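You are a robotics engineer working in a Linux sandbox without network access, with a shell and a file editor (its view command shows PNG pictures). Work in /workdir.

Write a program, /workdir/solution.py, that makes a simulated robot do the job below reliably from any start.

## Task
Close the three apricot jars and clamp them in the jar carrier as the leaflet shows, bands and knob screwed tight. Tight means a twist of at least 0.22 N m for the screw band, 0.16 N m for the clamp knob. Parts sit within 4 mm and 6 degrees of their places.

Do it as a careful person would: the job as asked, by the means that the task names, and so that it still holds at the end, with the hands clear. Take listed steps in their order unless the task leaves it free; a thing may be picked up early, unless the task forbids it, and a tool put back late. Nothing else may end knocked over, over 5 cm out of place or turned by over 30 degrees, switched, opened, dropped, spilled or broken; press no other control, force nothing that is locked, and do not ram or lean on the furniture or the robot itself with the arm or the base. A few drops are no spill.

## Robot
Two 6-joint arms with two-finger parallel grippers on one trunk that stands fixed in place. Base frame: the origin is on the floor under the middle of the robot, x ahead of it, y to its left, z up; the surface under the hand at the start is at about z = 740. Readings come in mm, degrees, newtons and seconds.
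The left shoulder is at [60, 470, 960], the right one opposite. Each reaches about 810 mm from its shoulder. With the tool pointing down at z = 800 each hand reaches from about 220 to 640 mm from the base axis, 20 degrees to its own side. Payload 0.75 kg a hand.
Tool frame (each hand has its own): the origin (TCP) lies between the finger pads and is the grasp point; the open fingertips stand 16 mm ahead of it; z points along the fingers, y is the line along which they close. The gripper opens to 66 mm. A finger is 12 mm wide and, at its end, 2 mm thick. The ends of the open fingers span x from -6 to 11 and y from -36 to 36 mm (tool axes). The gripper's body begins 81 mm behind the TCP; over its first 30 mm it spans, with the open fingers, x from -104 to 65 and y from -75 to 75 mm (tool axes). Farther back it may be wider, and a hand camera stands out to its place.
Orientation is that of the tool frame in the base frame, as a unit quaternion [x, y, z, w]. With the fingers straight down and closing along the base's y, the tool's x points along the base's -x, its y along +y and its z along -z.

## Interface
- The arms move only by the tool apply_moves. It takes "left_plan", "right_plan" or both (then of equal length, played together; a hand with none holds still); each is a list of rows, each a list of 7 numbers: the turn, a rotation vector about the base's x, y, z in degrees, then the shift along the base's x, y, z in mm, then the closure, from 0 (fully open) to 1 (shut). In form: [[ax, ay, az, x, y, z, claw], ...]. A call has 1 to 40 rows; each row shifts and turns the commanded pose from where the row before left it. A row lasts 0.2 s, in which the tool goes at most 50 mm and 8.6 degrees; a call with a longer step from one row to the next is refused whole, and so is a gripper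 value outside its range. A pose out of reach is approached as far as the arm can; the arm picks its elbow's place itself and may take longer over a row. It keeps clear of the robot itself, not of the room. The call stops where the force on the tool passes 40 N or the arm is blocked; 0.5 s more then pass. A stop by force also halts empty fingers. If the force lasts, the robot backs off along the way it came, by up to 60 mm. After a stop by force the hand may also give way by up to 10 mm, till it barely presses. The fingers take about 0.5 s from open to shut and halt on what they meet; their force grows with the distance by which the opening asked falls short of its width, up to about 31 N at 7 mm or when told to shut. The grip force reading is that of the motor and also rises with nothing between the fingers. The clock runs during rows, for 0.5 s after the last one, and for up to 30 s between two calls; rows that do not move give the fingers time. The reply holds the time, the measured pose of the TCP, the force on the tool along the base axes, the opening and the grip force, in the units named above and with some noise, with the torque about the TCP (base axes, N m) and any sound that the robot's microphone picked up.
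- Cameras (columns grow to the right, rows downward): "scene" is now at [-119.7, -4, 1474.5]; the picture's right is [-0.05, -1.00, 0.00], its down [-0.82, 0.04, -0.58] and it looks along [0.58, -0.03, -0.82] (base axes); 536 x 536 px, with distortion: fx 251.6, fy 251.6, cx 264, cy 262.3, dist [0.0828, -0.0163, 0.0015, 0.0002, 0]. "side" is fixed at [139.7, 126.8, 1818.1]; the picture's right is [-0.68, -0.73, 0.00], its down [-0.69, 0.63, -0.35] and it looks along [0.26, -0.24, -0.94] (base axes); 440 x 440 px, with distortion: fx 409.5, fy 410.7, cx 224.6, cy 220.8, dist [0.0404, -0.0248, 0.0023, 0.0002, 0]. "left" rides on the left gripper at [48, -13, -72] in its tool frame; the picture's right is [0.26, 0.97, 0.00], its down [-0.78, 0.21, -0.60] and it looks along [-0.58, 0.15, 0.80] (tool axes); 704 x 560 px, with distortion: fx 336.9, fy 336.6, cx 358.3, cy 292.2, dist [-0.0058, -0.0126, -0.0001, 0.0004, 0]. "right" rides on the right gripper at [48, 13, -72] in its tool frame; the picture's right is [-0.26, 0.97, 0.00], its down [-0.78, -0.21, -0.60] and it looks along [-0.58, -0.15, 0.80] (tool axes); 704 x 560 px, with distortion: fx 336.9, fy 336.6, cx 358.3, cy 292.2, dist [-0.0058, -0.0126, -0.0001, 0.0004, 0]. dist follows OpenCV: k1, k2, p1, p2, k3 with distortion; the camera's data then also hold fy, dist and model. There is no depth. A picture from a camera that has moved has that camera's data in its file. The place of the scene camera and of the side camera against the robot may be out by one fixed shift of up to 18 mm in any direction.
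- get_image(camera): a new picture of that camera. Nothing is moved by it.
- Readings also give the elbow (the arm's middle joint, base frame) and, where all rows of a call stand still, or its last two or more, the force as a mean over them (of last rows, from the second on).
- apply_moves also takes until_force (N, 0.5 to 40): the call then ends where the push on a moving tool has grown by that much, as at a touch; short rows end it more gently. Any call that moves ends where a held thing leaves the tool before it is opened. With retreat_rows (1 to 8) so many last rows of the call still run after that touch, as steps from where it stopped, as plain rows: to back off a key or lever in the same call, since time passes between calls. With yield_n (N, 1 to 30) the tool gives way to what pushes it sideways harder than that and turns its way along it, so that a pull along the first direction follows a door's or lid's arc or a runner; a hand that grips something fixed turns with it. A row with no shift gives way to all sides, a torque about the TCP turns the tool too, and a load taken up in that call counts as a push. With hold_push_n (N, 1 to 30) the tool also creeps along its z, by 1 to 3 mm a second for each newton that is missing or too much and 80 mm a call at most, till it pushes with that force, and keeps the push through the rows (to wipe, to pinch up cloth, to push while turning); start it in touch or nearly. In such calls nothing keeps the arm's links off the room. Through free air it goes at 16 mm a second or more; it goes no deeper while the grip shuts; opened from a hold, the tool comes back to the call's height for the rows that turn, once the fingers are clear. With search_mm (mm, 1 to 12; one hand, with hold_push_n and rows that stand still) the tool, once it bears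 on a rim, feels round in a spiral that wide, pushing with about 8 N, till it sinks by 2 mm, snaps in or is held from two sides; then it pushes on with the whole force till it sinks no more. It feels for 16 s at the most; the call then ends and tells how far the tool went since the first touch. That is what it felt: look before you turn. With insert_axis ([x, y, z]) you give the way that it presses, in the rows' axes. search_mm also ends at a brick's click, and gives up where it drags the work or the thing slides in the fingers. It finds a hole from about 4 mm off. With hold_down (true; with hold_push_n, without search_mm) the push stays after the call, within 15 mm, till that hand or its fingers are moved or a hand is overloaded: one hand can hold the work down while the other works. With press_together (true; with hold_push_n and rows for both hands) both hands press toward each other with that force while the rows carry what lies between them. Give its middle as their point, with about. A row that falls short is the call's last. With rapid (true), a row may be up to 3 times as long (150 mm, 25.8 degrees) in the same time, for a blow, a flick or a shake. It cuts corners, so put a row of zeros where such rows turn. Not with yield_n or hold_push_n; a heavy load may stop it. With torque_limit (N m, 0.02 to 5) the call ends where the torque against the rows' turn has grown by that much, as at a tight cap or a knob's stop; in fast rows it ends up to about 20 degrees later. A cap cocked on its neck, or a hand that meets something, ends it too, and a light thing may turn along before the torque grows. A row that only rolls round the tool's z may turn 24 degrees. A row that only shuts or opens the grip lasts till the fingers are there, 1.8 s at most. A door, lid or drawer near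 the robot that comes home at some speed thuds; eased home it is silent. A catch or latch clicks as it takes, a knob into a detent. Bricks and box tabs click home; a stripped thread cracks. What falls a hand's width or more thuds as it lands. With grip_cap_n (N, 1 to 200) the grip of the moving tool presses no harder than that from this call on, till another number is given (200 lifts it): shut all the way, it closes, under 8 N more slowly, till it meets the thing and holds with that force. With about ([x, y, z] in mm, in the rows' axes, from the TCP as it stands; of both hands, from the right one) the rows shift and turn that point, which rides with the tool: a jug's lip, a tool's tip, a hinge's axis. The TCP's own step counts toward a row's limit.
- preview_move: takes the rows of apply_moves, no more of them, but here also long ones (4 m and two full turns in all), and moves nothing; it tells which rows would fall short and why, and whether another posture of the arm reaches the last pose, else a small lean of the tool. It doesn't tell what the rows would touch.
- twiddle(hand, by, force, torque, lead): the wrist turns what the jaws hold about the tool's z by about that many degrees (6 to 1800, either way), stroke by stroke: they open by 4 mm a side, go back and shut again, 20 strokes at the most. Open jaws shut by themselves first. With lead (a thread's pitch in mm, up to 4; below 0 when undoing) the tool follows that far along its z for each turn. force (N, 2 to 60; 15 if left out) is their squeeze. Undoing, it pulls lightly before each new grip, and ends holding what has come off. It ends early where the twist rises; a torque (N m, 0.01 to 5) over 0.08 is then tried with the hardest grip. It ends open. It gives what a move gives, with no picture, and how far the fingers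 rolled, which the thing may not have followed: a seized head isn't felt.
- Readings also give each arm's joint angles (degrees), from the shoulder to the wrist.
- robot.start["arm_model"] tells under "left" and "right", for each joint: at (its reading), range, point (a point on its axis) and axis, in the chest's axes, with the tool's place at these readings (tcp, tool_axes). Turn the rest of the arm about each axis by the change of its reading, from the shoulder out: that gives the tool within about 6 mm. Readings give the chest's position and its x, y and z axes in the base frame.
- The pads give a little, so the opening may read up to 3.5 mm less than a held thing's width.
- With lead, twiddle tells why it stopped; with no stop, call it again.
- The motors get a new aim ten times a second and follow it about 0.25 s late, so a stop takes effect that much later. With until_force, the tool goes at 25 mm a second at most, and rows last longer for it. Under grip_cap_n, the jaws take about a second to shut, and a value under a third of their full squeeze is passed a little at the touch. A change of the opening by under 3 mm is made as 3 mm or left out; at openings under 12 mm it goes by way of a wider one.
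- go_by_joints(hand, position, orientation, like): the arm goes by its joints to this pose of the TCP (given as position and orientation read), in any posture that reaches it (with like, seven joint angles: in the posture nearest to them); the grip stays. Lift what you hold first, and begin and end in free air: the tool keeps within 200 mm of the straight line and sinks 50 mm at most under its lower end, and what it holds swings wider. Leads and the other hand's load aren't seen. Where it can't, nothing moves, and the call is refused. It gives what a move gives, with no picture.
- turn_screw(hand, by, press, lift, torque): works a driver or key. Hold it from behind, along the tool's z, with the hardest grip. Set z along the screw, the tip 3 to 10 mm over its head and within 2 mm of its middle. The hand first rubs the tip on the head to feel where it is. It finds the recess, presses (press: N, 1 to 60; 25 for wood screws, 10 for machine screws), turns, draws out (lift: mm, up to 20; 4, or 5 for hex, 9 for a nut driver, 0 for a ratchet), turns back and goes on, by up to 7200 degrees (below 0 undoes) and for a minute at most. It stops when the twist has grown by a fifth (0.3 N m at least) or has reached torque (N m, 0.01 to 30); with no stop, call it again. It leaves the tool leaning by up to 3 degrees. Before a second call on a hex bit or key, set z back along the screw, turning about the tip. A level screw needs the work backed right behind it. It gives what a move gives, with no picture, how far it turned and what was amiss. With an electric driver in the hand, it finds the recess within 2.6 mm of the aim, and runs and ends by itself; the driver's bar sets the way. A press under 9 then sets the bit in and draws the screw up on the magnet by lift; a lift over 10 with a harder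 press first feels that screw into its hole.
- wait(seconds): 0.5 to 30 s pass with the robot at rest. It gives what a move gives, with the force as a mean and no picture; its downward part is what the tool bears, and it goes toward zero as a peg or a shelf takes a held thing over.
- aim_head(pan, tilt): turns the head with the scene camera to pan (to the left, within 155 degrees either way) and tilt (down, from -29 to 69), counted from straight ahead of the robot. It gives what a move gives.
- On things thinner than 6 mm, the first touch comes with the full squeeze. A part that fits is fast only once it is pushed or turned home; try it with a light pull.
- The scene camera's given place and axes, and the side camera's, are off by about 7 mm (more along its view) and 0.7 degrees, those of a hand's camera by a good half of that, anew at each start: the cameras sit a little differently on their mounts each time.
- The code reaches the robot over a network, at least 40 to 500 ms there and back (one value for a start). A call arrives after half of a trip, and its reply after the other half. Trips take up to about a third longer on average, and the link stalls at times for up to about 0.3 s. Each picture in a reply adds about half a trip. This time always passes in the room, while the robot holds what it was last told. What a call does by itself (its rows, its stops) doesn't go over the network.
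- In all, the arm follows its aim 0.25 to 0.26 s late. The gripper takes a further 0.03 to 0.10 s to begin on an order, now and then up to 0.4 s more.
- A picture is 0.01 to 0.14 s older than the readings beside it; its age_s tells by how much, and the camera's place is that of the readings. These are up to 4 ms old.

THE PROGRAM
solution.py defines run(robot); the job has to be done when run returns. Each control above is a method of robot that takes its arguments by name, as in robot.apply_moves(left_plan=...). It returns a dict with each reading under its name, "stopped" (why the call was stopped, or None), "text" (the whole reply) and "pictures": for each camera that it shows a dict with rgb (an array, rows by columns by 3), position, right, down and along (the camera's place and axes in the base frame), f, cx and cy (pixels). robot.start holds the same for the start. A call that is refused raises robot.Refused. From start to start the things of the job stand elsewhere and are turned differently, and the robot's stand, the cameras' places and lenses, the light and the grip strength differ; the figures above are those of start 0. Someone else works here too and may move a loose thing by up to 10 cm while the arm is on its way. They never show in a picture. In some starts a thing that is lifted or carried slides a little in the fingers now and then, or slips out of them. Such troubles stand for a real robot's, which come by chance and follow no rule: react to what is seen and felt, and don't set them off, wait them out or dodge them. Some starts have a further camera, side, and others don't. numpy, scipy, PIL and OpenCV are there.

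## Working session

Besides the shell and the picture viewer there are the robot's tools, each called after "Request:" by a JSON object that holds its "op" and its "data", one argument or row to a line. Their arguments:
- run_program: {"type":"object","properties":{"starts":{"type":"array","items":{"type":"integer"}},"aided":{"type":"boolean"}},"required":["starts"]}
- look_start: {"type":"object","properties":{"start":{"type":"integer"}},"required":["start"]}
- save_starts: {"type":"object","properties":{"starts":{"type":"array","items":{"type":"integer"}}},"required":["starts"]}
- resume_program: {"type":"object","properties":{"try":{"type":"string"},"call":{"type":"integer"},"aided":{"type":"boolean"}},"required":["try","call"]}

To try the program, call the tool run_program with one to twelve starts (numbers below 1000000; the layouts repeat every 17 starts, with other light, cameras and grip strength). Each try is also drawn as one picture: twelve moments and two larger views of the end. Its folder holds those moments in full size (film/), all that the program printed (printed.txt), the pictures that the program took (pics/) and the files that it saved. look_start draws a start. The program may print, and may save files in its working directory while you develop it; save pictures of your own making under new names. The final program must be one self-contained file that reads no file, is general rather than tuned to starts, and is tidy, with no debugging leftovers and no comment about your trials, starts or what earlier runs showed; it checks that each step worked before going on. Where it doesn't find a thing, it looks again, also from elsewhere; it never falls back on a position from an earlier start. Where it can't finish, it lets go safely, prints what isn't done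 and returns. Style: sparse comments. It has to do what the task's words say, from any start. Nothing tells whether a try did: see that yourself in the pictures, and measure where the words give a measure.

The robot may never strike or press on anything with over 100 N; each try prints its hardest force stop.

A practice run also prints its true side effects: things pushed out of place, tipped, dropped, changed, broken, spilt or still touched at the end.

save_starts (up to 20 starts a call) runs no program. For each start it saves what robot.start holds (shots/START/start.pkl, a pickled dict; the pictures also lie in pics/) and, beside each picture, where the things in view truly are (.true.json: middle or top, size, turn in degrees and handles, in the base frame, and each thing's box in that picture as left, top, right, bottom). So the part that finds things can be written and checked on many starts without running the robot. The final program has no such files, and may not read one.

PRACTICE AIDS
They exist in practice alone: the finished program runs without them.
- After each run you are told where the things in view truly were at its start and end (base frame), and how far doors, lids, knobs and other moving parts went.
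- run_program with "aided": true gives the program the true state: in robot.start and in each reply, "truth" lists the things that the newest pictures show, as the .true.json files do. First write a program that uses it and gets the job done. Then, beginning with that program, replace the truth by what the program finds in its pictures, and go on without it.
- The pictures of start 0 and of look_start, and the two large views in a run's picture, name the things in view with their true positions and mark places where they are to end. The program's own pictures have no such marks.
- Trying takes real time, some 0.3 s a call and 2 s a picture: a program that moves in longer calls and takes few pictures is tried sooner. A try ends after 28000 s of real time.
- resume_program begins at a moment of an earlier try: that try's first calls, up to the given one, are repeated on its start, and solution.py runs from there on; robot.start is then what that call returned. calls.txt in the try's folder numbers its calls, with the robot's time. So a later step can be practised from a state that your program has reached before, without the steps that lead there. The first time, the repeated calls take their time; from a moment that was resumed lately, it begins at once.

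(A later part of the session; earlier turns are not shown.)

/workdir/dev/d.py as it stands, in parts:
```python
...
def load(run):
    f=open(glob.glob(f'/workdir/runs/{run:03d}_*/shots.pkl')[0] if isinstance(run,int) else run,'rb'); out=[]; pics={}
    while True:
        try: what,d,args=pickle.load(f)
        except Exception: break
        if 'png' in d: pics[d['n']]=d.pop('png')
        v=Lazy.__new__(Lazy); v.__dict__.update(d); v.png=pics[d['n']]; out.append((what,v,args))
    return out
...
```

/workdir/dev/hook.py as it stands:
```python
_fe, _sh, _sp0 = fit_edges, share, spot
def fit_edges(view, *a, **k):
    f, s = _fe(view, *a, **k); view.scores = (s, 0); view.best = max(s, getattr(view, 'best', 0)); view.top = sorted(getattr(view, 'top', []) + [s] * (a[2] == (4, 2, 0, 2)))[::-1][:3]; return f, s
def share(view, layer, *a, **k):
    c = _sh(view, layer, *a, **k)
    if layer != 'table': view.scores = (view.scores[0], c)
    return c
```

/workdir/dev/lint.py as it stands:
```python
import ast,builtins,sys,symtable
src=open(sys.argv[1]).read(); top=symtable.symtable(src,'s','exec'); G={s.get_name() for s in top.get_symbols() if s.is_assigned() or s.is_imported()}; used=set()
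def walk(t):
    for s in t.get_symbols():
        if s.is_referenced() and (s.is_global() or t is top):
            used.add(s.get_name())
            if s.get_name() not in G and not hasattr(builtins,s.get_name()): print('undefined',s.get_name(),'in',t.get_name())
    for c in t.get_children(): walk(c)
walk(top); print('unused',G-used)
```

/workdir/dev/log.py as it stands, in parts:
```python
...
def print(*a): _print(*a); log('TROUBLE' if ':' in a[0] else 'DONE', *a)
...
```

View /workdir/runs/053_start52/film.png

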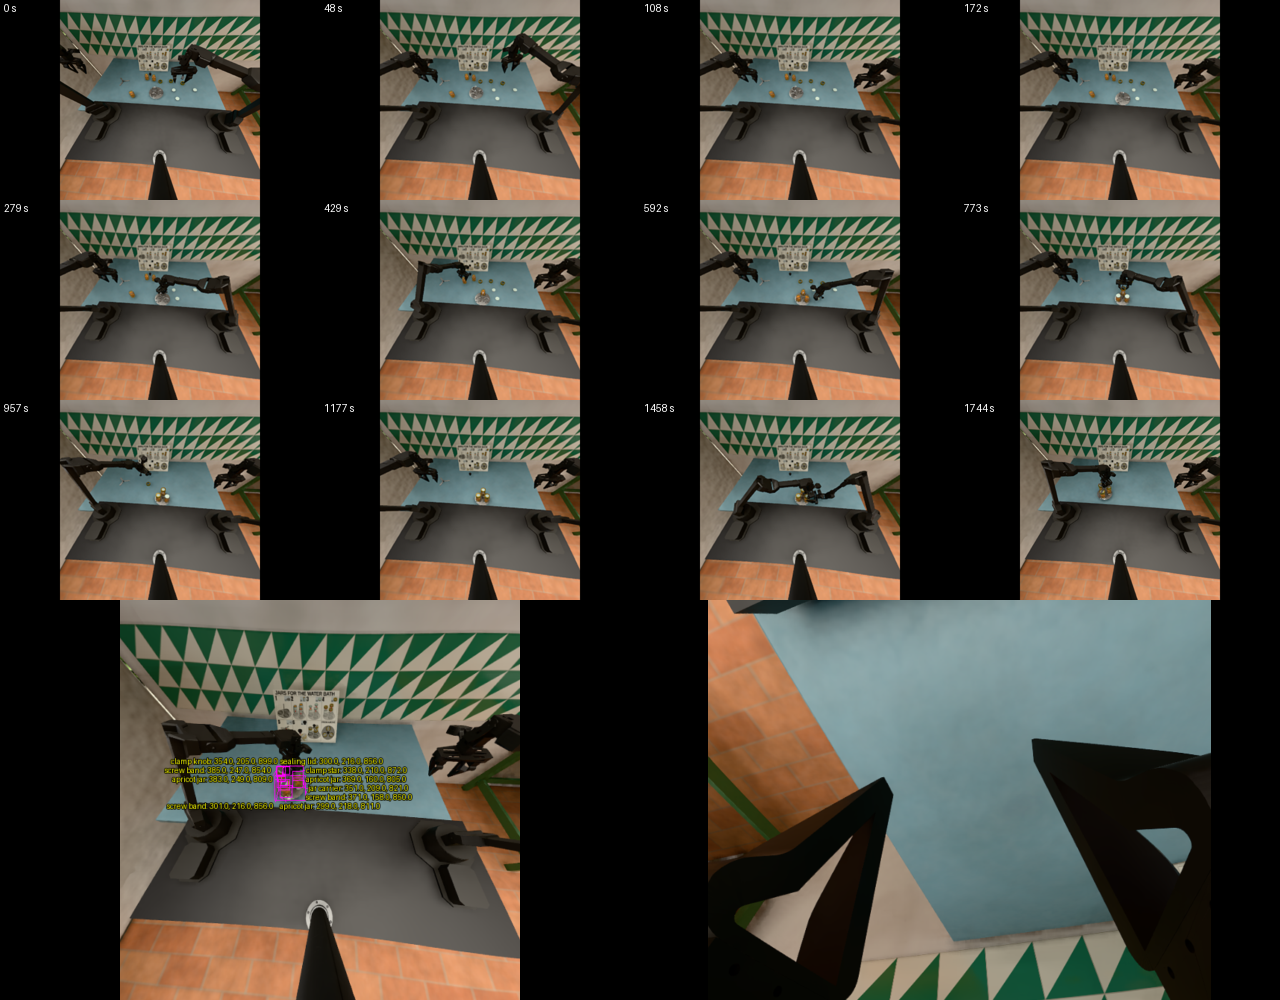

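View /workdir/runs/053_start65/film.png

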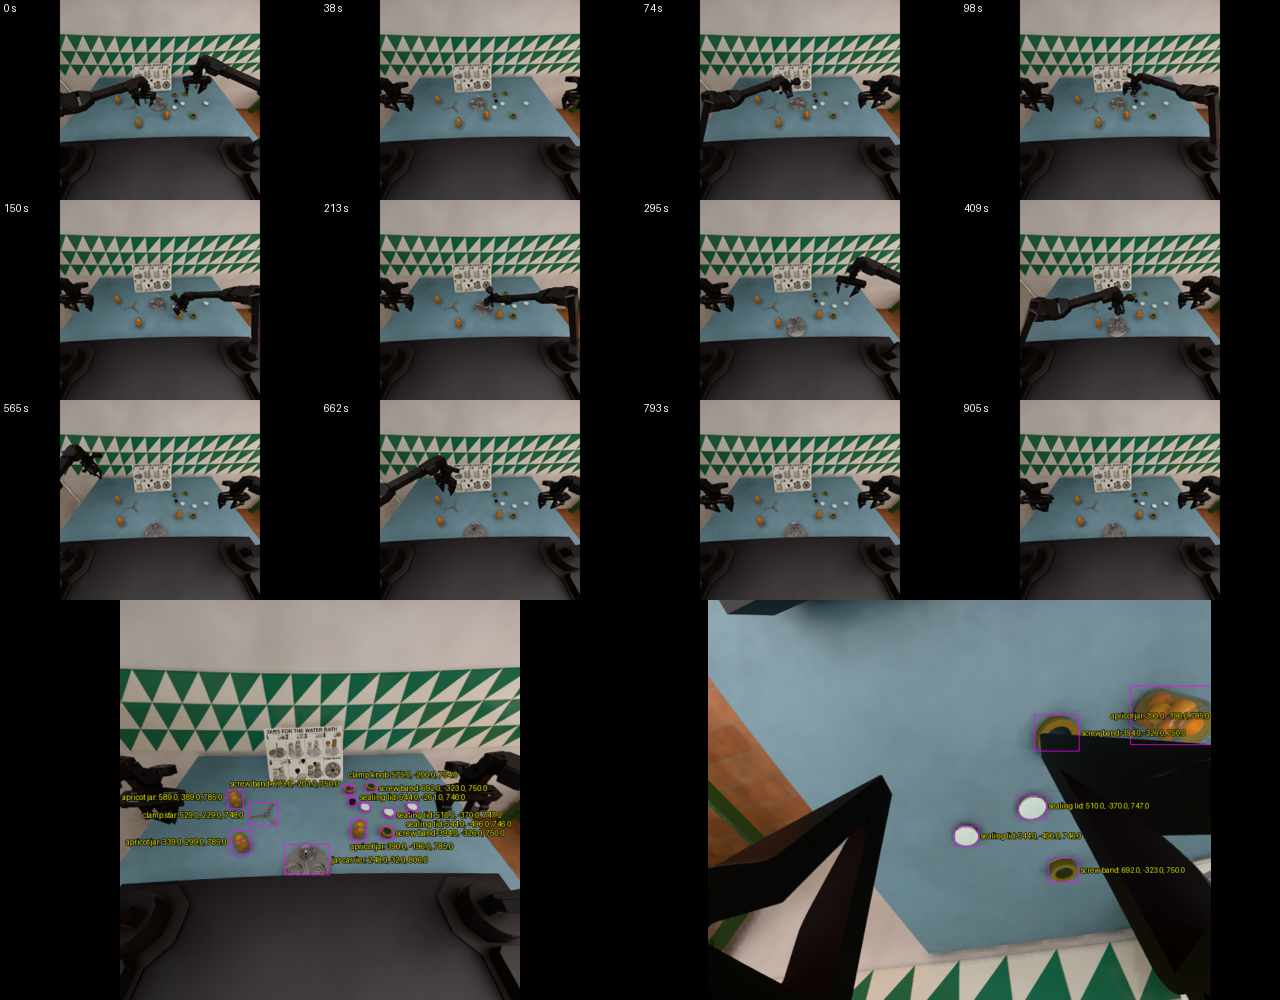

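```bash
cd /workdir; ls runs/053_start52 runs/053_start65; ls runs/053_start52/pics | wc -l; cat dev/mk.sh; ls dev; tail -5 runs/053_start52/calls.txt | cut -c1-300
```

```text
runs/053_start52:
calls.txt
film
film.png
pics
printed.txt
solution.py

runs/053_start65:
calls.txt
film
film.png
pics
printed.txt
solution.py
406
mk() { cat src/[a-f]_*.py "$@" > solution.py; }
res() { printf "\nRESUME = pickle.load(open('/workdir/runs/$1/state_$2.pkl', 'rb')); RESUME['call'] = $2; RESUME['count'] = ${3:-99}\n" >> solution.py; }
mkdev() { mk dev/log.py dev/hook.py dev/wrap.py; echo "CAP = ${1:-3200}" >> solution.py; python dev/lint.py solution.py; }
b2.py
base.py
coll.py
cv.py
d.py
drop.py
ds.py
ed.py
ev.py
fr.py
hook.py
jv.py
kin.py
lay.py
lint.py
log.py
mk.sh
mont.py
sp.py
st.py
stub.py
t1.py
t10.py
t2.py
t3.py
t4.py
t5.py
t6.py
t7.py
t8.py
t9.py
tr.py
trace.py
tune.py
vis.py
vv.py
wrap.py
x1.py
x10.py
x11.py
x12.py
x13.py
x14.py
x2.py
x20.py
x3.py
x4.py
x5.py
x6.py
x7.py
x8.py
x9.py
x_common.py
1031 1736.8 s apply_moves
1032 1737.0 s get_image
1033 1739.7 s apply_moves
1034 1741.1 s apply_moves
1035 1744.2 s apply_moves
```

```bash
cd /workdir; sed -n 955,1035p runs/053_start52/calls.txt | awk '{printf "%s:%s:%s  ", $1,$2,substr($4,1,5)}'; echo; ls runs/053_start52/pics | tail -50 | tr '\n' ' '; cat dev/mont.py; cat dev/log.py dev/hook.py dev/wrap.py dev/trace.py
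```

```text
955:1612.3:get_i  956:1615.0:apply  957:1615.1:get_i  958:1616.6:apply  959:1618.4:apply  960:1620.0:apply  961:1623.1:apply  962:1623.2:get_i  963:1627.3:apply  964:1627.4:get_i  965:1628.6:apply  966:1628.7:get_i  967:1630.6:apply  968:1630.7:get_i  969:1636.4:apply  970:1638.1:apply  971:1639.7:apply  972:1641.4:apply  973:1643.1:apply  974:1644.7:apply  975:1646.4:apply  976:1648.0:apply  977:1649.7:apply  978:1651.3:apply  979:1652.9:apply  980:1654.5:apply  981:1656.2:apply  982:1657.8:apply  983:1659.5:apply  984:1659.7:get_i  985:1668.2:apply  986:1669.4:apply  987:1670.4:apply  988:1678.0:apply  989:1679.7:apply  990:1680.7:apply  991:1681.8:apply  992:1682.8:apply  993:1684.2:apply  994:1685.8:apply  995:1687.6:apply  996:1689.0:apply  997:1690.6:apply  998:1691.4:go_by  999:1696.5:apply  1000:1696.6:get_i  1001:1698.8:apply  1002:1699.8:apply  1003:1701.2:apply  1004:1702.8:apply  1005:1703.7:go_by  1006:1705.2:apply  1007:1705.3:get_i  1008:1707.5:apply  1009:1708.5:apply  1010:1710.0:apply  1011:1711.6:apply  1012:1712.5:go_by  1013:1713.9:apply  1014:1714.0:get_i  1015:1716.5:apply  1016:1717.9:apply  1017:1719.7:apply  1018:1720.6:go_by  1019:1722.0:apply  1020:1722.2:get_i  1021:1724.0:apply  1022:1725.5:apply  1023:1727.0:apply  1024:1727.9:go_by  1025:1729.4:apply  1026:1729.5:get_i  1027:1731.5:apply  1028:1732.9:apply  1029:1734.5:apply  1030:1735.4:go_by  1031:1736.8:apply  1032:1737.0:get_i  1033:1739.7:apply  1034:1741.1:apply  1035:1744.2:apply  
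683_left.json 683_left.png 685_left.json 685_left.png 701_left.json 701_left.png 707_left.json 707_left.png 710_left.json 710_left.png 722_right.json 722_right.png 782_right.json 782_right.png 786_left.json 786_left.png 798_right.json 798_right.png 867_right.json 867_right.png 870_right.json 870_right.png 881_left.json 881_left.png 947_left.json 947_left.png 950_left.json 950_left.png 953_left.json 953_left.png 955_left.json 955_left.png 961_left.json 961_left.png 963_left.json 963_left.png 965_left.json 965_left.png 967_left.json 967_left.png 980_left.json 980_left.png 986_left.json 986_left.png 989_left.json 989_left.png 991_left.json 991_left.png 998_left.json 998_left.png import sys,cv2,numpy as np,glob,os
# mont.py out cols scale [-r] files...
out,cols,sc=sys.argv[1],int(sys.argv[2]),float(sys.argv[3]); fs=sys.argv[4:]
rot='-r' in fs; fs=[f for f in fs if f!='-r']
ims=[]
for f in fs:
    im=cv2.imread(f)
    if rot: im=im[::-1,::-1].copy()
    im=cv2.resize(im,None,fx=sc,fy=sc,interpolation=cv2.INTER_CUBIC if sc>1 else cv2.INTER_AREA)
    cv2.putText(im,os.path.basename(f)[:-4],(4,16),0,0.5,(0,255,255),1); ims.append(im)
H=max(i.shape[0] for i in ims);W=max(i.shape[1] for i in ims)
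rows=(len(ims)+cols-1)//cols
o=np.zeros((rows*H,cols*W,3),np.uint8)
for k,i in enumerate(ims): o[k//cols*H:k//cols*H+i.shape[0],k%cols*W:k%cols*W+i.shape[1]]=i
cv2.imwrite(out,o)


import pickle, traceback, sys, time
np.set_printoptions(precision=1, suppress=True, linewidth=200)
OUT = open('out.txt', 'w'); SH = open('shots.pkl', 'wb'); G = {'n': 0, 'c': 0}
def log(*a):
    _print('%.0f #%d' % (G['link'].state['time_s'], G['n']), *a, file=OUT, flush=True)
_print = print
def print(*a): _print(*a); log('TROUBLE' if ':' in a[0] else 'DONE', *a)
def mark(job, name):
    log(name, 'call', G['c'])
    pickle.dump(dict(name=name, things=[tuple(t) for t in job.things], carrier=job.carrier, fitted=job.fitted, start=G['start'],
        hands={s: (h.arm.error, h.claw, h.command, h.sag, h.parked) for s, h in job.hands.items()}), open('state_%d.pkl' % G['c'], 'wb'))
_call = Link.call
def _counted(self, name, **a):
    if self.state['time_s'] > globals().get('CAP', 2500) and 'RESUME' not in globals(): raise RuntimeError('time cap')
    G['c'] += 1
    try: r = _call(self, name, **a)
    except Trouble as t: log('refused', str(t)[:120]); raise
    if 'out of reach' in r['text'] and not r['stopped']: log('short', '/'.join(f.name for f in traceback.extract_stack()[-6:-2]), r['text'].split('out of reach')[1][:110].split('\n')[0])
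    if 'thud' in r['text'] or 'crack' in r['text']: log('SOUND', [l for l in r['text'].split('\n') if 'thud' in l or 'crack' in l][0][:120])
    f = max(np.linalg.norm(r[s + '_contact_force']) for s in HANDS)
    if f > 30 or r['stopped'] and 'torque' not in r['stopped']: log('force', round(f), '/'.join(f.name for f in traceback.extract_stack()[-6:-2]), (r['stopped'] or '')[:90])
    return r
Link.call = _counted
_settle = Hand.settle
def _logged(self, goal, *a):
    c = G['c']; _settle(self, goal, *a)
    if G['c'] - c >= 12: log('unsettled', self.side[0], traceback.extract_stack()[-2].name, self.miss(goal), 'sag', self.sag)
Hand.settle = _logged
def as_things(truth):
    out = []
    for t in truth or []:
        k = t['name'].split()[-1]
        if k not in SHAPES: continue
        p = np.array(t['centre'], float) - UP * SHAPES[k].height / 2; y = t['yaw'] + 90
        if k == 'star': p = p - 16.1 * heading(y)
        out.append(Thing(k, upright(p, y)))
    return out
_li = Link.__init__
def _init(self, robot):
    _li(self, robot); G['link'] = self
    if 'RESUME' in globals(): self.state = RESUME['start']
    G['start'] = {k: v for k, v in self.state.items() if k != 'pictures'}
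    G['start']['pictures'] = {c: {k: v for k, v in p.items() if k != 'rgb'} for c, p in self.state['pictures'].items()}
_ji = Job.__init__; _steps = Job.steps
def _jinit(self, robot):
    _ji(self, robot); G['job'] = self
    if 'RESUME' in globals():
        self.link.state = robot.start; r = RESUME; G['c'] = r['call']
        self.things = [Thing(*t) for t in r['things']]; self.carrier = r['carrier']; self.fitted = r['fitted']; self.calibrated = True; self.let_go, self.take_stock, lg, ts = (lambda: setattr(self, 'let_go', lg)), (lambda: setattr(self, 'take_stock', ts)), self.let_go, self.take_stock
        for s, h in self.hands.items(): h.arm.error, h.claw, h.command, h.sag, h.parked = r['hands'][s]
def _rest(self):
    S = list(_steps(self))
    S = [(n, (lambda *a, n=n, f=f: (mark(self, n), f(*a))), a) for n, f, a in S]
    return S[[s[0] for s in S].index(RESUME['name']):][:RESUME.get('count', 99)] if 'RESUME' in globals() else S[:globals().get('STEPS', 99)]
_seated, _stroke, _send, _st = Job.is_seated, Job.stroke, Hand.send, Job.start_thread
def _is_seated(self, frame, kind, well, over=0):
    r = _seated(self, frame, kind, well, over); log('sits' if traceback.extract_stack()[-2].name == 'fit' else 'sits2', kind, None if frame is None else difference(frame, self.seat(kind, well)), '' if r else 'BAD'); return r
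def _stroke2(self, hand, thread, running):
    G['tw'] = []; base = np.median(running); d, t = _stroke(self, hand, thread, running); log('stroke', round(d), *[round(x - base, 2) for x in G.pop('tw')]); return d, t
def _send2(self, *a, **k):
    z = self.tool[2, 3]
    try: _send(self, *a, **k)
    finally:
        if 'tw' in G: G['tw'].append(self.twist)
    if traceback.extract_stack()[-2].name == 'start_thread': log('pull', round(self.tool[2, 3] - z, 1))
Job.is_seated, Job.stroke, Hand.send = _is_seated, _stroke2, _send2
Job.__init__ = _jinit; Job.steps = _rest
Link.__init__ = _init
def _look(self, camera):
    r = self.robot.get_image(camera=camera); v = View(r['pictures'][camera]); v.truth = r.get('truth'); G['n'] += 1; G['c'] += 1; v.n = G['n']
    v.tag = '/'.join(f.name for f in traceback.extract_stack()[-5:-2] if f.name not in ('run', '_run', '<module>'))
    return v
Link.look = _look
def record(view, what, *args):
    d = {k: x for k, x in view.__dict__.items() if k in ('read', 'pose', 'tool', 'lens', 'dist', 'side', 'width', 'angles', 'truth', 'n', 'tag')}
    if not hasattr(view, 'saved'): d['png'] = cv2.imencode('.jpg', view.rgb[..., ::-1], [cv2.IMWRITE_JPEG_QUALITY, 97, cv2.IMWRITE_JPEG_SAMPLING_FACTOR, cv2.IMWRITE_JPEG_SAMPLING_FACTOR_444])[1]; view.saved = True
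    pickle.dump((what, d, [[tuple(t) for t in a] if isinstance(a, list) else tuple(a) if isinstance(a, Thing) else a for a in args]), SH); SH.flush()
_cal = calibrate
def calibrate(arms, s):
    r = _cal(arms, s); log('cal', [len(g) for g in s], r[:2, 3], round(yaw_of(r), 1)); G['err'] = [a.error for a in arms.values()]; return r
_run = run
def run(robot):
    try: _run(robot)
    except Exception: log('CAP' if 'time cap' in traceback.format_exc() else traceback.format_exc()[-900:])
    import resource; log('end', 'cpu %.0f' % time.process_time(), 'MB', resource.getrusage(0).ru_maxrss // 1000)
_fe, _sh, _sp0 = fit_edges, share, spot
def fit_edges(view, *a, **k):
    f, s = _fe(view, *a, **k); view.scores = (s, 0); view.best = max(s, getattr(view, 'best', 0)); view.top = sorted(getattr(view, 'top', []) + [s] * (a[2] == (4, 2, 0, 2)))[::-1][:3]; return f, s
def share(view, layer, *a, **k):
    c = _sh(view, layer, *a, **k)
    if layer != 'table': view.scores = (view.scores[0], c)
    return c
_spot, _measure, _mc, _fc = spot, measure, measure_carrier, find_carrier
def _fmt(things): return ' '.join('%s(%d,%d)' % (t.kind[0], *t.frame[:2, 3]) for t in things)
def spot(views, known):
    for v in views: record(v, 'spot', known)
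    r = _spot(views, known)
    if len(views) > 1: log('stock', _fmt(r))
    return r
def measure(view, kind, guess, spread):
    record(view, 'measure', kind, guess, spread, False); f = _measure(view, kind, guess, spread)
    d = None if f is None else difference(f, guess)
    if f is None: log('NONE', kind, view.tag, np.array(view.scores) * 100)
    else: log('m', kind, view.tag.replace('/find_in_carrier', ''), d, np.array([view.best, view.scores[1]]) * 100)
    return f
def measure_carrier(view, guess, fitted, load=None):
    record(view, 'carrier', guess, fitted, load); f = _mc(view, guess, fitted, load)
    if f is None: log('NONE carrier', view.tag, view.scores[0])
    else: log('c', view.tag, difference(f, guess), round(view.scores[0] * 100))
    return f
def find_carrier(views, fitted, yaw):
    try: f = _fc(views, fitted, yaw)
    except Trouble:
        for v in views: record(v, 'find')
        raise
    log('found', f[:2, 3], round(yaw_of(f)), np.array([v.top for v in views if getattr(v, 'top', 0)]) * 100); return f
_ml = measure_load
def measure_load(view, load):
    g = view.tool @ load.frame; record(view, 'measure', load.kind, g, (3, 3, 3), True); r = _ml(view, load)
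    if r is None: log('NONE', load.kind, view.tag, np.array(view.scores) * 100, 'w', view.width)
    else: log('m', load.kind, view.tag.replace('/regard', '').replace('/check_grip', ''), difference(view.tool @ r.frame, g), np.array([view.best, 1]) * 100)
    return r
_c2 = Link.call
def _traced(self, name, **a):
    r = _c2(self, name, **a)
    side = a.get('hand') or ('left' if 'left_plan' in a else 'right'); h = G['job'].hands[side]
    names = [f.name for f in traceback.extract_stack()[-7:-1] if not f.name.startswith('_')]
    log('>', G['c'], side[0], '/'.join(names[-3:]), h.tool[:3, 3], 'tilt %.1f' % (180 - tilt_of(h.tool)), 'w', h.width, 'F', h.reading('contact_force'), 'g', h.reading('grasp_force'), r['stopped'] or '', 'heard' in r['text'] and 'HEARD' or '')
    return r
Link.call = _traced
```

```bash
cd /workdir; ls runs/053_start65/pics | grep png | tail -60 | tr '\n' ' '; sed -n 300,400p runs/053_start65/calls.txt | awk '{printf "%s:%s:%s  ", $1,$2,substr($4,1,5)}'
```

```text
365_left.png 367_left.png 369_left.png 373_right.png 375_right.png 377_right.png 379_right.png 382_right.png 384_right.png 386_right.png 390_left.png 392_left.png 406_left.png 408_left.png 410_left.png 412_left.png 414_left.png 417_left.png 419_left.png 423_right.png 425_right.png 427_right.png 429_right.png 431_right.png 433_right.png 435_right.png 440_left.png 442_left.png 456_left.png 458_left.png 461_left.png 463_left.png 465_left.png 467_left.png 469_left.png 473_right.png 475_right.png 477_right.png 479_right.png 481_right.png 483_right.png 485_right.png 490_left.png 492_left.png 505_left.png 507_left.png 509_left.png 511_left.png 514_left.png 516_left.png 518_left.png 522_right.png 524_right.png 526_right.png 528_right.png 530_right.png 532_right.png 534_right.png 539_left.png 541_left.png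 300:540.5:apply  301:542.2:apply  302:543.4:apply  303:546.9:apply  304:548.5:apply  305:549.7:apply  306:551.4:apply  307:552.4:go_by  308:554.5:go_by  309:556.5:apply  310:558.7:apply  311:559.0:get_i  312:561.7:apply  313:562.0:get_i  314:565.1:apply  315:565.3:get_i  316:567.9:apply  317:568.1:get_i  318:571.6:apply  319:571.9:get_i  320:574.4:apply  321:574.7:get_i  322:577.2:apply  323:577.5:get_i  324:579.6:go_by  325:581.2:apply  326:583.4:apply  327:583.6:get_i  328:586.4:apply  329:586.6:get_i  330:589.8:apply  331:590.0:get_i  332:592.5:apply  333:592.8:get_i  334:596.2:apply  335:596.4:get_i  336:598.9:apply  337:599.2:get_i  338:601.7:apply  339:602.0:get_i  340:615.4:go_by  341:617.2:apply  342:621.0:apply  343:621.2:get_i  344:623.2:apply  345:623.5:get_i  346:625.1:apply  347:627.3:apply  348:629.1:apply  349:630.3:apply  350:633.8:apply  351:635.4:apply  352:636.6:apply  353:638.4:apply  354:639.3:go_by  355:641.5:go_by  356:643.6:apply  357:646.2:apply  358:646.5:get_i  359:649.2:apply  360:649.5:get_i  361:652.6:apply  362:652.9:get_i  363:655.4:apply  364:655.7:get_i  365:659.4:apply  366:659.7:get_i  367:662.2:apply  368:662.5:get_i  369:665.0:apply  370:665.2:get_i  371:667.4:go_by  372:669.0:apply  373:671.0:apply  374:671.2:get_i  375:674.0:apply  376:674.2:get_i  377:677.3:apply  378:677.6:get_i  379:680.1:apply  380:680.4:get_i  381:683.9:apply  382:684.2:get_i  383:686.7:apply  384:687.0:get_i  385:689.5:apply  386:689.8:get_i  387:703.3:go_by  388:705.1:apply  389:708.9:apply  390:709.2:get_i  391:711.3:apply  392:711.6:get_i  393:713.2:apply  394:715.4:apply  395:717.2:apply  396:719.0:apply  397:720.2:apply  398:723.7:apply  399:725.2:apply  400:726.4:apply  
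```

```bash
cd /workdir; ls runs/053_start52/pics | grep png | sort -n | tail -22 | tr '\n' ' '; echo; P=runs/053_start52/pics; python - <<'E'
import json,glob,re
fs=sorted(glob.glob('/workdir/runs/053_start52/pics/*.json'),key=lambda f:int(re.findall(r'(\d+)_\w+\.json',f)[0]))
for f in fs[-18:]:
    d=json.load(open(f)); print(f.split('/')[-1], d['position'], d['along'])
E
python dev/mont.py tmp/m.png 4 .55 -r $(ls $P | grep png | sort -n | tail -16 | head -12 | sed "s#^#$P/#")
```

```text
967_left.png 980_left.png 986_left.png 989_left.png 991_left.png 998_left.png 1000_left.png 1002_left.png 1016_left.png 1019_left.png 1021_left.png 1027_left.png 1029_left.png 1031_left.png 1033_left.png 1049_left.png 1065_left.png 1073_left.png 1080_left.png 1086_left.png 1092_left.png 1098_left.png 
991_left.json [571.4, 234.0, 852.5] [0.9157, -0.2427, -0.3204]
998_left.json [601.5, 221.8, 963.6] [0.9137, -0.2493, -0.321]
1000_left.json [470.6, 261.4, 967.8] [0.9013, -0.258, -0.3482]
1002_left.json [450.3, 276.2, 825.9] [0.8976, -0.255, -0.3597]
1016_left.json [269.3, 32.8, 1001.3] [0.3761, -0.4702, -0.7984]
1019_left.json [484.2, 255.7, 1003.2] [0.5917, -0.1413, -0.7937]
1021_left.json [486.6, 255.6, 886.1] [0.5869, -0.1363, -0.798]
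1027_left.json [486.9, 255.1, 1002.7] [0.585, -0.1375, -0.7993]
1029_left.json [272.4, 35.4, 1016.3] [0.3799, -0.4481, -0.8092]
1031_left.json [272.1, 35.6, 1016.7] [0.3779, -0.4557, -0.8059]
1033_left.json [273.2, 38.3, 978.7] [0.3796, -0.4463, -0.8104]
1049_left.json [303.7, -47.4, 972.2] [-0.008, 0.5557, -0.8314]
1065_left.json [339.6, 197.3, 983.2] [0.4522, -0.2402, -0.859]
1073_left.json [337.9, 197.2, 979.2] [0.4954, -0.2024, -0.8448]
1080_left.json [342.3, 194.2, 1000.6] [0.48, -0.1864, -0.8572]
1086_left.json [343.4, 192.3, 998.8] [0.4525, -0.151, -0.879]
1092_left.json [341.2, 190.6, 998.0] [0.4442, -0.1442, -0.8843]
1098_left.json [341.0, 187.1, 1003.4] [0.454, -0.1289, -0.8816]
```

View /workdir/tmp/m.png

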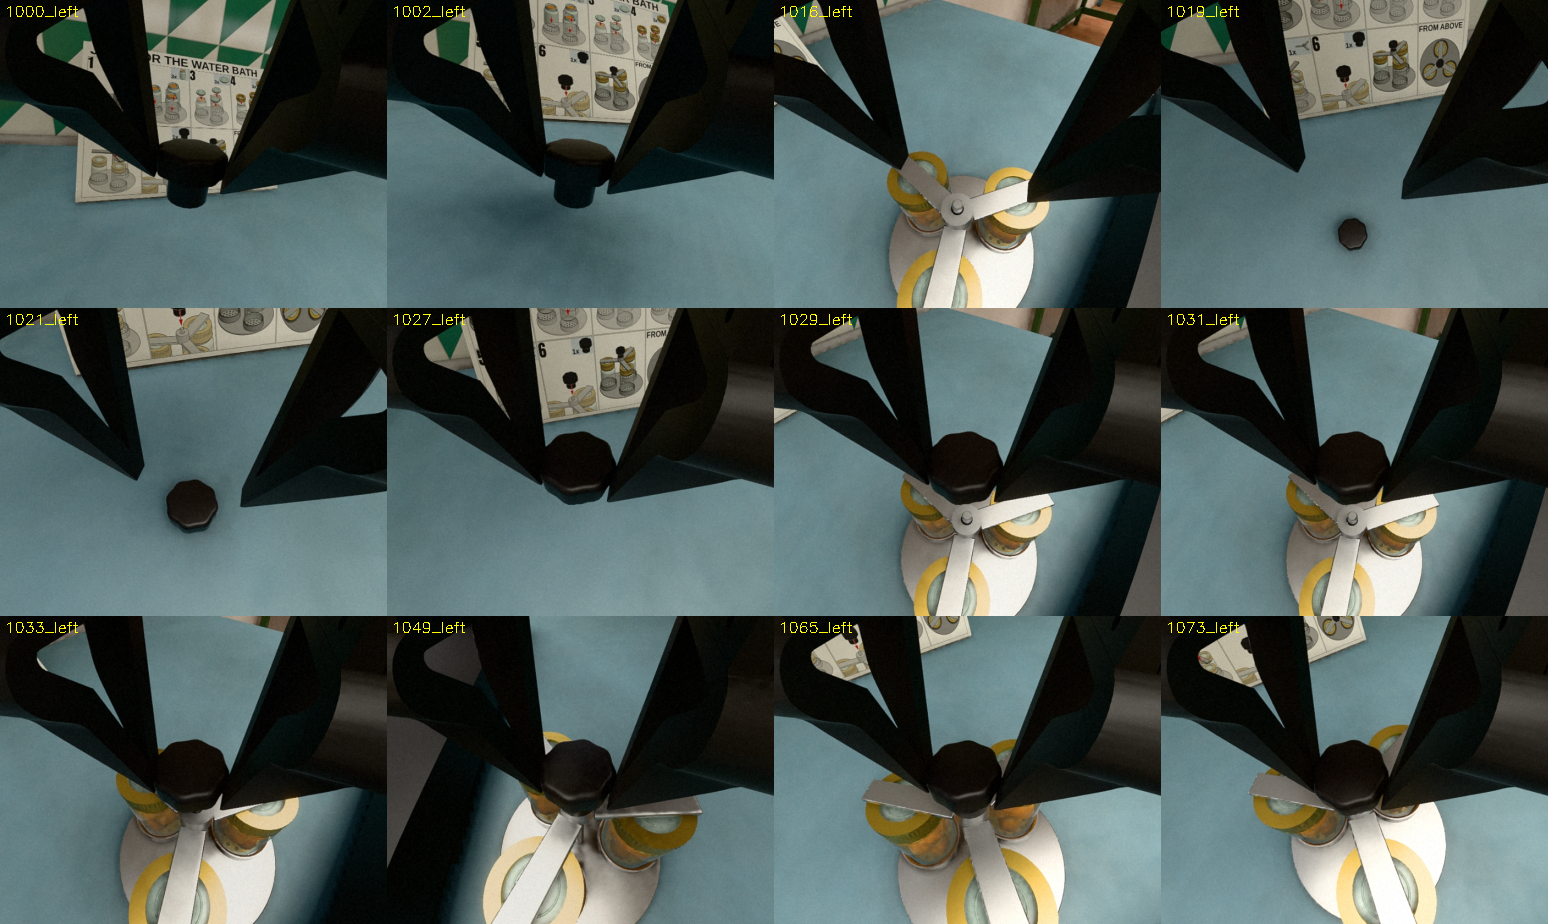

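```bash
cd /workdir; grep -h " pull " runs/*/out.txt | awk '{print $4}' | sort -n | tr '\n' ' '; echo; P=runs/053_start65/pics; python dev/mont.py tmp/m.png 3 .7 -r $P/390_left.png $P/392_left.png $P/440_left.png $P/442_left.png $P/419_left.png $P/435_right.png; grep -n "BASE" src/*.py; grep -c "" runs/05[01]*/out.txt | head -3
```

```text
-0.3 -0.2 -0.2 -0.2 -0.1 -0.1 -0.1 -0.1 -0.0 -0.0 -0.0 -0.0 0.0 0.0 0.0 0.0 0.0 0.0 0.1 0.1 0.1 0.1 0.1 0.1 0.1 0.1 0.1 0.1 0.1 0.1 0.1 0.2 0.2 0.2 0.2 0.2 0.2 0.2 0.2 0.2 0.2 0.2 0.3 0.3 0.3 0.3 0.5 0.6 0.7 0.7 0.8 1.2 1.4 271.22523073553793 271.24982025046114 271.25433341378744 271.30908508476864 271.3280645750101 271.3843699115547 271.415664627287 271.42233779950595 271.4262545543461 271.46773685167074 271.47617247927417 271.558893806081 271.5978413832363 271.6059855524542 271.80723277568575 271.8392809505409 271.8450940971387 271.85868659762787 
src/d_sight.py:3:BASE = 172, 838    # the front and the top of the robot's base
src/e_plan.py:13:    least, nearest = np.maximum(points[:, 0] - BASE[0], points[:, 2] - BASE[1]).min(), None
src/e_plan.py:113:            if goal[2, 3] > carry_height() - 10 and goal[0, 3] > BASE[0] + 50 and sight[2] < -.65 and arm.reaches(goal):
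runs/050_start42/out.txt:209
runs/050_start43/out.txt:226
runs/050_start45/out.txt:224
```

View /workdir/tmp/m.png

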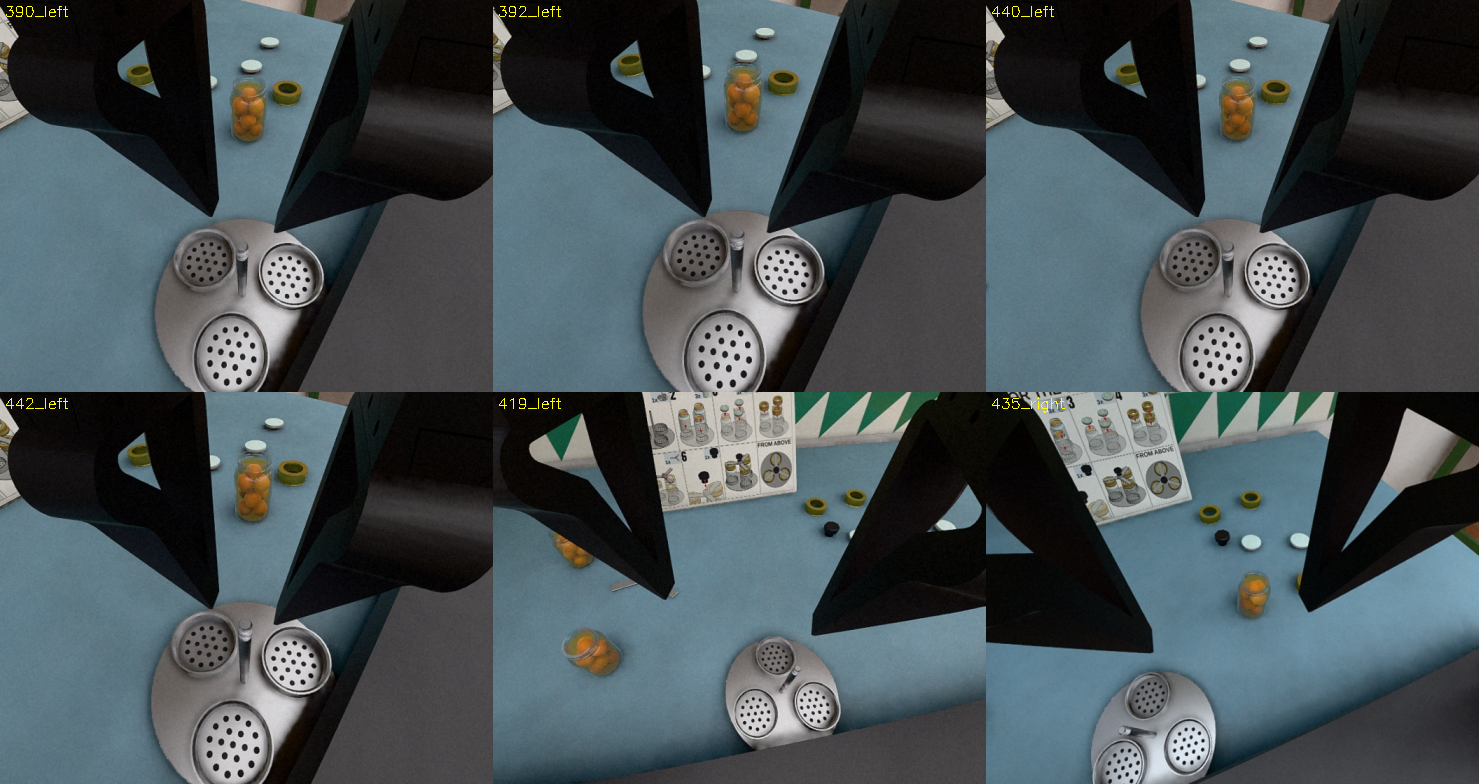

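```bash
cd /workdir; grep -h "force.*left the tool" runs/0[4-5]*/out.txt | cut -c1-150 | awk '{print $5, $9, $10}' | sort | uniq -c | sort -rn; echo; grep -h "unsettled" runs/0[45]*/out.txt | cut -c1-170 | tail -50; ls src; grep -c "" src/*.py
```

```text
      2 pick/rise/move/_send2 5 (right
      2 pick/rise/move/_send2 5 (left
      2 fit/pick/rise/move 7 (left
      1 travel/rise/move/_send2 8 (left
      1 travel/rise/move/_send2 6 (right
      1 travel/rise/move/_send2 16 (left
      1 travel/rise/move/_send2 10 (left
      1 station_carrier/carry_carrier/move/_send2 7 (right
      1 station_carrier/carry_carrier/move/_send2 2 (right
      1 shift/pick/rise/move 8 (right
      1 set_down/travel/rise/move 8 (left
      1 set_down/travel/rise/move 10 (right
      1 pick/rise/move/_send2 9 (left
      1 pick/rise/move/_send2 8 (right
      1 pick/rise/move/_send2 8 (left
      1 pick/rise/move/_send2 7 (right
      1 pick/rise/move/_send2 7 (left
      1 pick/rise/move/_send2 6 (left
      1 pick/rise/move/_send2 12 (left
      1 pick/rise/move/_send2 10 (left
      1 offer/travel/move/_send2 4 (left
      1 fit/take_off/rise/move 7 (left
      1 fit/pick/rise/move 7 (right

1636 #184 unsettled l seize [-1.6  1.1 -2.5  0.3  0.5  0.1] sag [-0.1  0.6  0.1  0.1 -0.  -0.1]
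418 #69 unsettled l set_on [-0.  -0.4 -0.7  0.1 -0.  -0.1] sag [-0.  -0.2  0.1 -0.  -0.1  0. ]
1445 #161 unsettled l seize [-0.7  0.8 -1.3 -0.2 -0.3 -0.3] sag [ 0.2  0.3  0.3  0.  -0.2  0.1]
1594 #179 unsettled r set_on [ 0.3 -0.6  0.5 -0.1 -0.1  0.1] sag [ 0.2 -0.1  0.  -0.1 -0.1  0.2]
1849 #183 unsettled r tighten [ 0.4  0.9  0.2 -0.   0.  -0.1] sag [-0.   0.  -0.6  0.3  0.6 -0.2]
888 #146 unsettled r set_on [-1.1  0.1 -0.7  0.2  0.  -0.1] sag [-0.2 -0.2 -0.2 -0.1  0.1 -0. ]
1457 #179 unsettled l tighten [-0.1  0.2  1.1 -0.2 -0.1  0.3] sag [ 0.  -0.3  0.3  0.  -0.5 -0.2]
298 #55 unsettled l set_on [ 0.8 -0.1 -1.3 -0.4 -0.5 -0.3] sag [-0.  -0.3 -0.3  0.   0.1  0.1]
483 #73 unsettled l set_on [-0.1 -0.   0.5 -0.4 -0.   0.1] sag [-0.1 -0.4 -0.1  0.1  0.  -0.1]
441 #90 unsettled l set_on [ 0.3 -0.   0.3 -0.2 -0.3 -0. ] sag [ 0.1 -0.3  0.2 -0.1 -0.3  0. ]
307 #47 unsettled l seize [-1.6 -0.8  0.9  0.1  0.1 -0.1] sag [-0.5 -0.1  0.2 -0.1  0.1 -0.1]
592 #99 unsettled l seize [-1.5 -0.4 -0.6  0.   0.2 -0. ] sag [-0.5 -0.   0.  -0.3  0.  -0.1]
1048 #182 unsettled r set_on [-1.  -0.8 -3.  -0.   0.1  0. ] sag [-0.1  0.2 -0.1  0.2 -0.1 -0.1]
839 #120 unsettled r set_on [ 1.2 -0.1  0.1 -0.5 -0.1  0.1] sag [ 0.   0.  -0.  -0.   0.1  0.1]
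1873 #181 unsettled l seize [-1.4 -0.1 -2.5  0.   0.  -0. ] sag [-0.2  0.6  0.3 -0.  -0.1 -0.1]
596 #92 unsettled r set_on [-0.2  0.1  0.7 -0.   0.2  0. ] sag [ 0.1 -0.3  0.6 -0.  -0.3  0.2]
785 #119 unsettled r set_on [-0.3 -0.2  1.6  0.7 -0.4  0. ] sag [ 0.1 -0.3  0.6  0.  -0.7  0.2]
1596 #166 unsettled l seize [-0.4  1.4 -1.7 -0.2 -0.3  0.1] sag [ 0.3  0.6  0.2 -0.1 -0.2  0.1]
520 #80 unsettled l set_on [-0.2 -0.6  0.5  0.1  0.1 -0.1] sag [-0.  -0.2 -0.3  0.   0.1 -0.1]
799 #121 unsettled r set_on [ 0.4  0.1 -1.4 -0.5  0.2  0.1] sag [ 0.1 -0.1  0.5  0.1 -0.4  0.2]
1320 #162 unsettled r tighten [ 0.3 -0.7  0.9  0.1 -0.2  0. ] sag [-0.1  0.  -0.1  0.  -0.1 -0.2]
832 #142 unsettled r set_on [ 0.1 -0.2  1.5 -0.1  0.2  0.1] sag [-0.2 -0.  -0.2 -0.2  0.2 -0.2]
899 #151 unsettled r set_on [ 0.1 -1.   0.1  0.3 -0.1  0. ] sag [-0.3 -0.4  0.3  0.2 -0.2 -0.6]
1240 #172 unsettled r tighten [-0.1 -0.5 -0.2 -0.1  0.1 -0.3] sag [-0.   0.1 -0.1  0.2 -0.   0. ]
1667 #213 unsettled r set_on [-0.5 -1.   0.5 -0.6  0.3 -0.1] sag [-0.   0.1 -0.1  0.   0.4 -0.1]
1869 #196 unsettled r set_on [ 0.9 -0.8 -1.  -0.5 -0.1 -0.1] sag [ 0.1  0.2 -0.4 -0.   0.1  0.2]
615 #105 unsettled r set_on [ 1.   1.8  2.2 -0.   0.   0.2] sag [ 0.  -0.3  0.5 -0.  -0.1 -0. ]
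894 #146 unsettled r set_on [ 0.1  0.8  0.9 -0.   0.2  0.1] sag [-0.1  0.1  0.6 -0.1 -0.3 -0. ]
810 #121 unsettled l set_on [ 0.9 -2.2  1.3 -0.2 -0.  -0. ] sag [ 0.  -0.2  0.   0.   0.1 -0.1]
2101 #216 unsettled l seize [-1.4  1.1 -2.3  0.1  0.5  0.1] sag [ 0.1  0.8  0.2  0.1 -0.3 -0.4]
636 #114 unsettled r set_on [ 0.6 -0.1  1.3 -0.4 -0.1 -0.2] sag [ 0.   0.2 -0.4 -0.1  0.5  0. ]
964 #160 unsettled r set_on [-0.3 -0.4 -0.7  0.2 -0.1 -0.1] sag [-0.3  0.  -0.6  0.1  0.6 -0.4]
936 #153 unsettled r set_on [-0.1 -1.6 -3.4 -0.2 -0.  -0. ] sag [-0.2  0.4 -0.9 -0.1 -0.1 -0. ]
1577 #186 unsettled l seize [-1.8  1.1 -2.6  0.   0.1  0.4] sag [ 0.   0.8 -0.  -0.  -0.2  0.2]
764 #109 unsettled r set_on [-0.9 -0.8 -1.4 -0.1 -0.   0.1] sag [ 0.1 -0.1 -0.4 -0.2  0.1  0. ]
1562 #174 unsettled l seize [-1.3  0.8 -1.6 -0.2 -0.3  0.1] sag [ 0.   0.2  0.4 -0.1 -0.3  0.1]
346 #67 unsettled l set_on [-0.6  0.1  0.1 -0.2 -0.2  0.1] sag [-0.1 -0.6  0.2  0.1 -0.2 -0.2]
668 #121 unsettled r set_on [ 0.1 -0.6 -1.   0.3 -0.2 -0. ] sag [-0.  -0.2 -0.1  0.   0.  -0.1]
1284 #158 unsettled l seize [-0.8 -0.2 -1.5 -0.  -0.1 -0.2] sag [-0.   0.4  0.1 -0.1 -0.2  0.1]
802 #132 unsettled r set_on [ 0.3 -0.3 -0.6 -0.3 -0.   0.1] sag [ 0.1 -0.2  0.1  0.   0.   0.1]
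547 #96 unsettled l set_on [-0.  -1.9  1.8 -0.2  0.  -0.1] sag [ 0.1 -0.1 -0.3 -0.1  0.3  0.1]
730 #123 unsettled r set_on [-0.2 -0.4 -1.   0.1 -0.1 -0.1] sag [ 0.1  0.1 -0.1  0.1 -0.1  0.1]
1023 #159 unsettled r tighten [ 0.2 -0.3 -0.5  0.2 -0.2  0.1] sag [ 0.  -0.   0.   0.  -0.2  0.1]
1099 #159 unsettled r tighten [ 0.4  1.8 -0.8  0.1 -0.1 -0.2] sag [-0.   0.4 -0.3 -0.   0.3  0.1]
1037 #154 unsettled r tighten [-0.3 -0.1 -1.7 -0.4  0.2 -0.3] sag [ 0.  -0.   0.1  0.  -0.   0.1]
603 #123 unsettled r set_on [ 0.7 -0.2  1.1  0.7 -0.5 -0.1] sag [ 0.  -0.1 -0.3 -0.1 -0.1  0.1]
805 #155 unsettled r set_on [ 1.1  0.1 -1.4  0.2 -0.3 -0. ] sag [ 0.1  0.3 -0.6 -0.   0.2  0.2]
1831 #192 unsettled r set_on [-0.8 -0.7 -0.9 -0.2  0.2  0.1] sag [ 0.1  0.2 -0.4 -0.1  0.2  0.2]
1435 #184 unsettled r tighten [-1.4 -1.5 -1.5 -0.5  0.4 -0.2] sag [-0.1 -0.1  0.1  0.1 -0.2  0.2]
1913 #189 unsettled r tighten [ 0.3 -0.5  0.7 -0.8  0.3 -0.1] sag [ 0.   0.5 -1.2 -0.2  1.2  0.7]
a_geom.py
b_rig.py
c_dots.py
d_sight.py
e_plan.py
f_job.py
src/a_geom.py:203
src/b_rig.py:264
src/c_dots.py:75
src/d_sight.py:408
src/e_plan.py:115
src/f_job.py:515
```

```bash
cd /workdir; cat dev/ds.py | head -60; cat dev/ed.py; ls runs | tail -60 | tr '\n' ' '; grep -h "knob" runs/051_start1*/out.txt | head -30; nproc
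```

```text
exec(open('/workdir/dev/d.py').read())
FULL=['041_start%d'%s for s in (0,3,5,8,9,10,12,14)]+['035_start1','035_start11','032_start2']
PART=['041_start%d'%s for s in (4,7,13,16)]+['040_start6','036_start15']
_C={}
def recs(r):
    if r not in _C: _C[r]=load(f'/workdir/runs/{r}/shots.pkl')
    return _C[r]
def pick(what=None,kind=None,tag='',runs=FULL,held=None):
    for r in runs:
        for w,v,a in recs(r):
            if (what is None or w==what) and tag in v.tag and (kind is None or a[0]==kind) and (held is None or a[3]==held):
                v.run=r.split('start')[1]; yield v,a
def first(it,k=0):
    d={}
    for v,a in it: d.setdefault(v.run,[]).append((v,a))
    return [x[min(k,len(x)-1)] for x in d.values()]
def crop(v,p,r,img=None):
    img=v.rgb if img is None else img; c=v.project(p).round().astype(int)
    img=np.pad(img,[(400,400),(400,400)]+[(0,0)]*(img.ndim-2)); return img[c[1]-r+400:c[1]+r+400,c[0]-r+400:c[0]+r+400]
def sub(f,a,b,n=1):
    f='/workdir/src/'+{'A':'a_geom','B':'b_rig','C':'c_dots','D':'d_sight','E':'e_plan','F':'f_job'}[f]+'.py' if len(f)==1 else f
    s=open(f).read(); assert s.count(a)>=1,(f,a); open(f,'w').write(s.replace(a,b) if n==0 else s.replace(a,b,n))
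def between(f,a,b,new):
    f='/workdir/src/'+{'A':'a_geom','B':'b_rig','C':'c_dots','D':'d_sight','E':'e_plan','F':'f_job'}[f]+'.py' if len(f)==1 else f
    s=open(f).read(); i=s.index(a); j=s.index(b,i) if b else len(s); open(f,'w').write(s[:i]+new+s[j:])
048_start2 048_start3 048_start5 048_start6 048_start8 048_start9 049_start32 049_start33 049_start34 049_start35 049_start36 049_start37 049_start38 049_start39 049_start40 049_start41 049_start44 049_start46 050_start42 050_start43 050_start45 050_start47 050_start48 050_start49 050_start50 050_start53 050_start54 050_start55 050_start56 050_start58 051_start1064 051_start11073 051_start12189 051_start13296 051_start2201 051_start3307 051_start4410 051_start5520 051_start6631 051_start7745 051_start8852 051_start9967 052_start1064 052_start30 052_start32 052_start37 052_start41 052_start7745 053_start51 053_start52 053_start57 053_start59 053_start60 053_start61 053_start62 053_start63 053_start64 053_start65 053_start66 053_start67 1659 #197 setting on the knob call 1013
1669 #199 NONE knob shift/pick/grab [10.1  0. ]
1669 #199 TROUBLE setting on the knob: the knob is not where it was
1715 #213 setting on the knob call 1054
1715 #213 TROUBLE setting on the knob: the knob is out of reach
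1770 #227 setting on the knob call 1088
1770 #227 TROUBLE setting on the knob: the knob is out of reach
1824 #241 setting on the knob call 1122
1824 #241 TROUBLE setting on the knob: the knob is out of reach
1878 #255 setting on the knob call 1156
1878 #255 TROUBLE setting on the knob: the knob is out of reach
1933 #269 setting on the knob call 1190
1933 #269 TROUBLE setting on the knob: the knob is out of reach
1947 #269 TROUBLE Not done: setting on the knob, tightening the knob
1568 #175 setting on the knob call 924
1584 #178 m knob fit/pick/grab [-0.6 -0.5  1.1  0.  -0.   0.4] [100.   97.6]
1596 #179 m knob pick [ 0.5 -0.2 -0.5 -0.5 -0.7 -0.4] [100. 100.]
1601 #181 m knob offer [ 0.1  0.  -0.1  0.  -0.2 -0.1] [100. 100.]
1603 #182 m knob offer [ 0.1  0.1 -0.   0.3 -0.3 -0.3] [ 96.6 100. ]
1620 #183 m knob put_on/set_on [-1.  -0.1 -1.2  0.7 -0.4 -2.4] [ 53.7 100. ]
1642 #184 m knob fit/inspect [-1.5  0.5 -1.   0.4 -0.4 -1.1] [100.   98.5]
1642 #184 sits knob [-1.5  0.5  5.5  0.4 -0.4 -1.1] 
1642 #184 tightening the knob call 964
1671 #186 m knob tighten/inspect [-1.5  0.4  1.1  0.2 -0.9 -0.7] [93.2 95.5]
1936 #187 m knob tighten/inspect [-1.4  0.3 -0.6  0.2 -0.3  6.6] [98.7 98.6]
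1936 #187 sits2 knob [-1.4  0.3 -0.6  0.2 -0.3  6.6] 
1476 #170 setting on the knob call 865
1491 #173 m knob fit/pick/grab [-0.8  0.4 -0.9 -0.  -0.   0.1] [97.5 83.5]
1506 #174 m knob pick [-0.9  1.1 -0.1  0.7 -0.3 -0.8] [ 94.4 100. ]
1512 #176 m knob offer [-0.   0.1 -0.1  0.3  0.1  0.2] [ 94.4 100. ]
2
```

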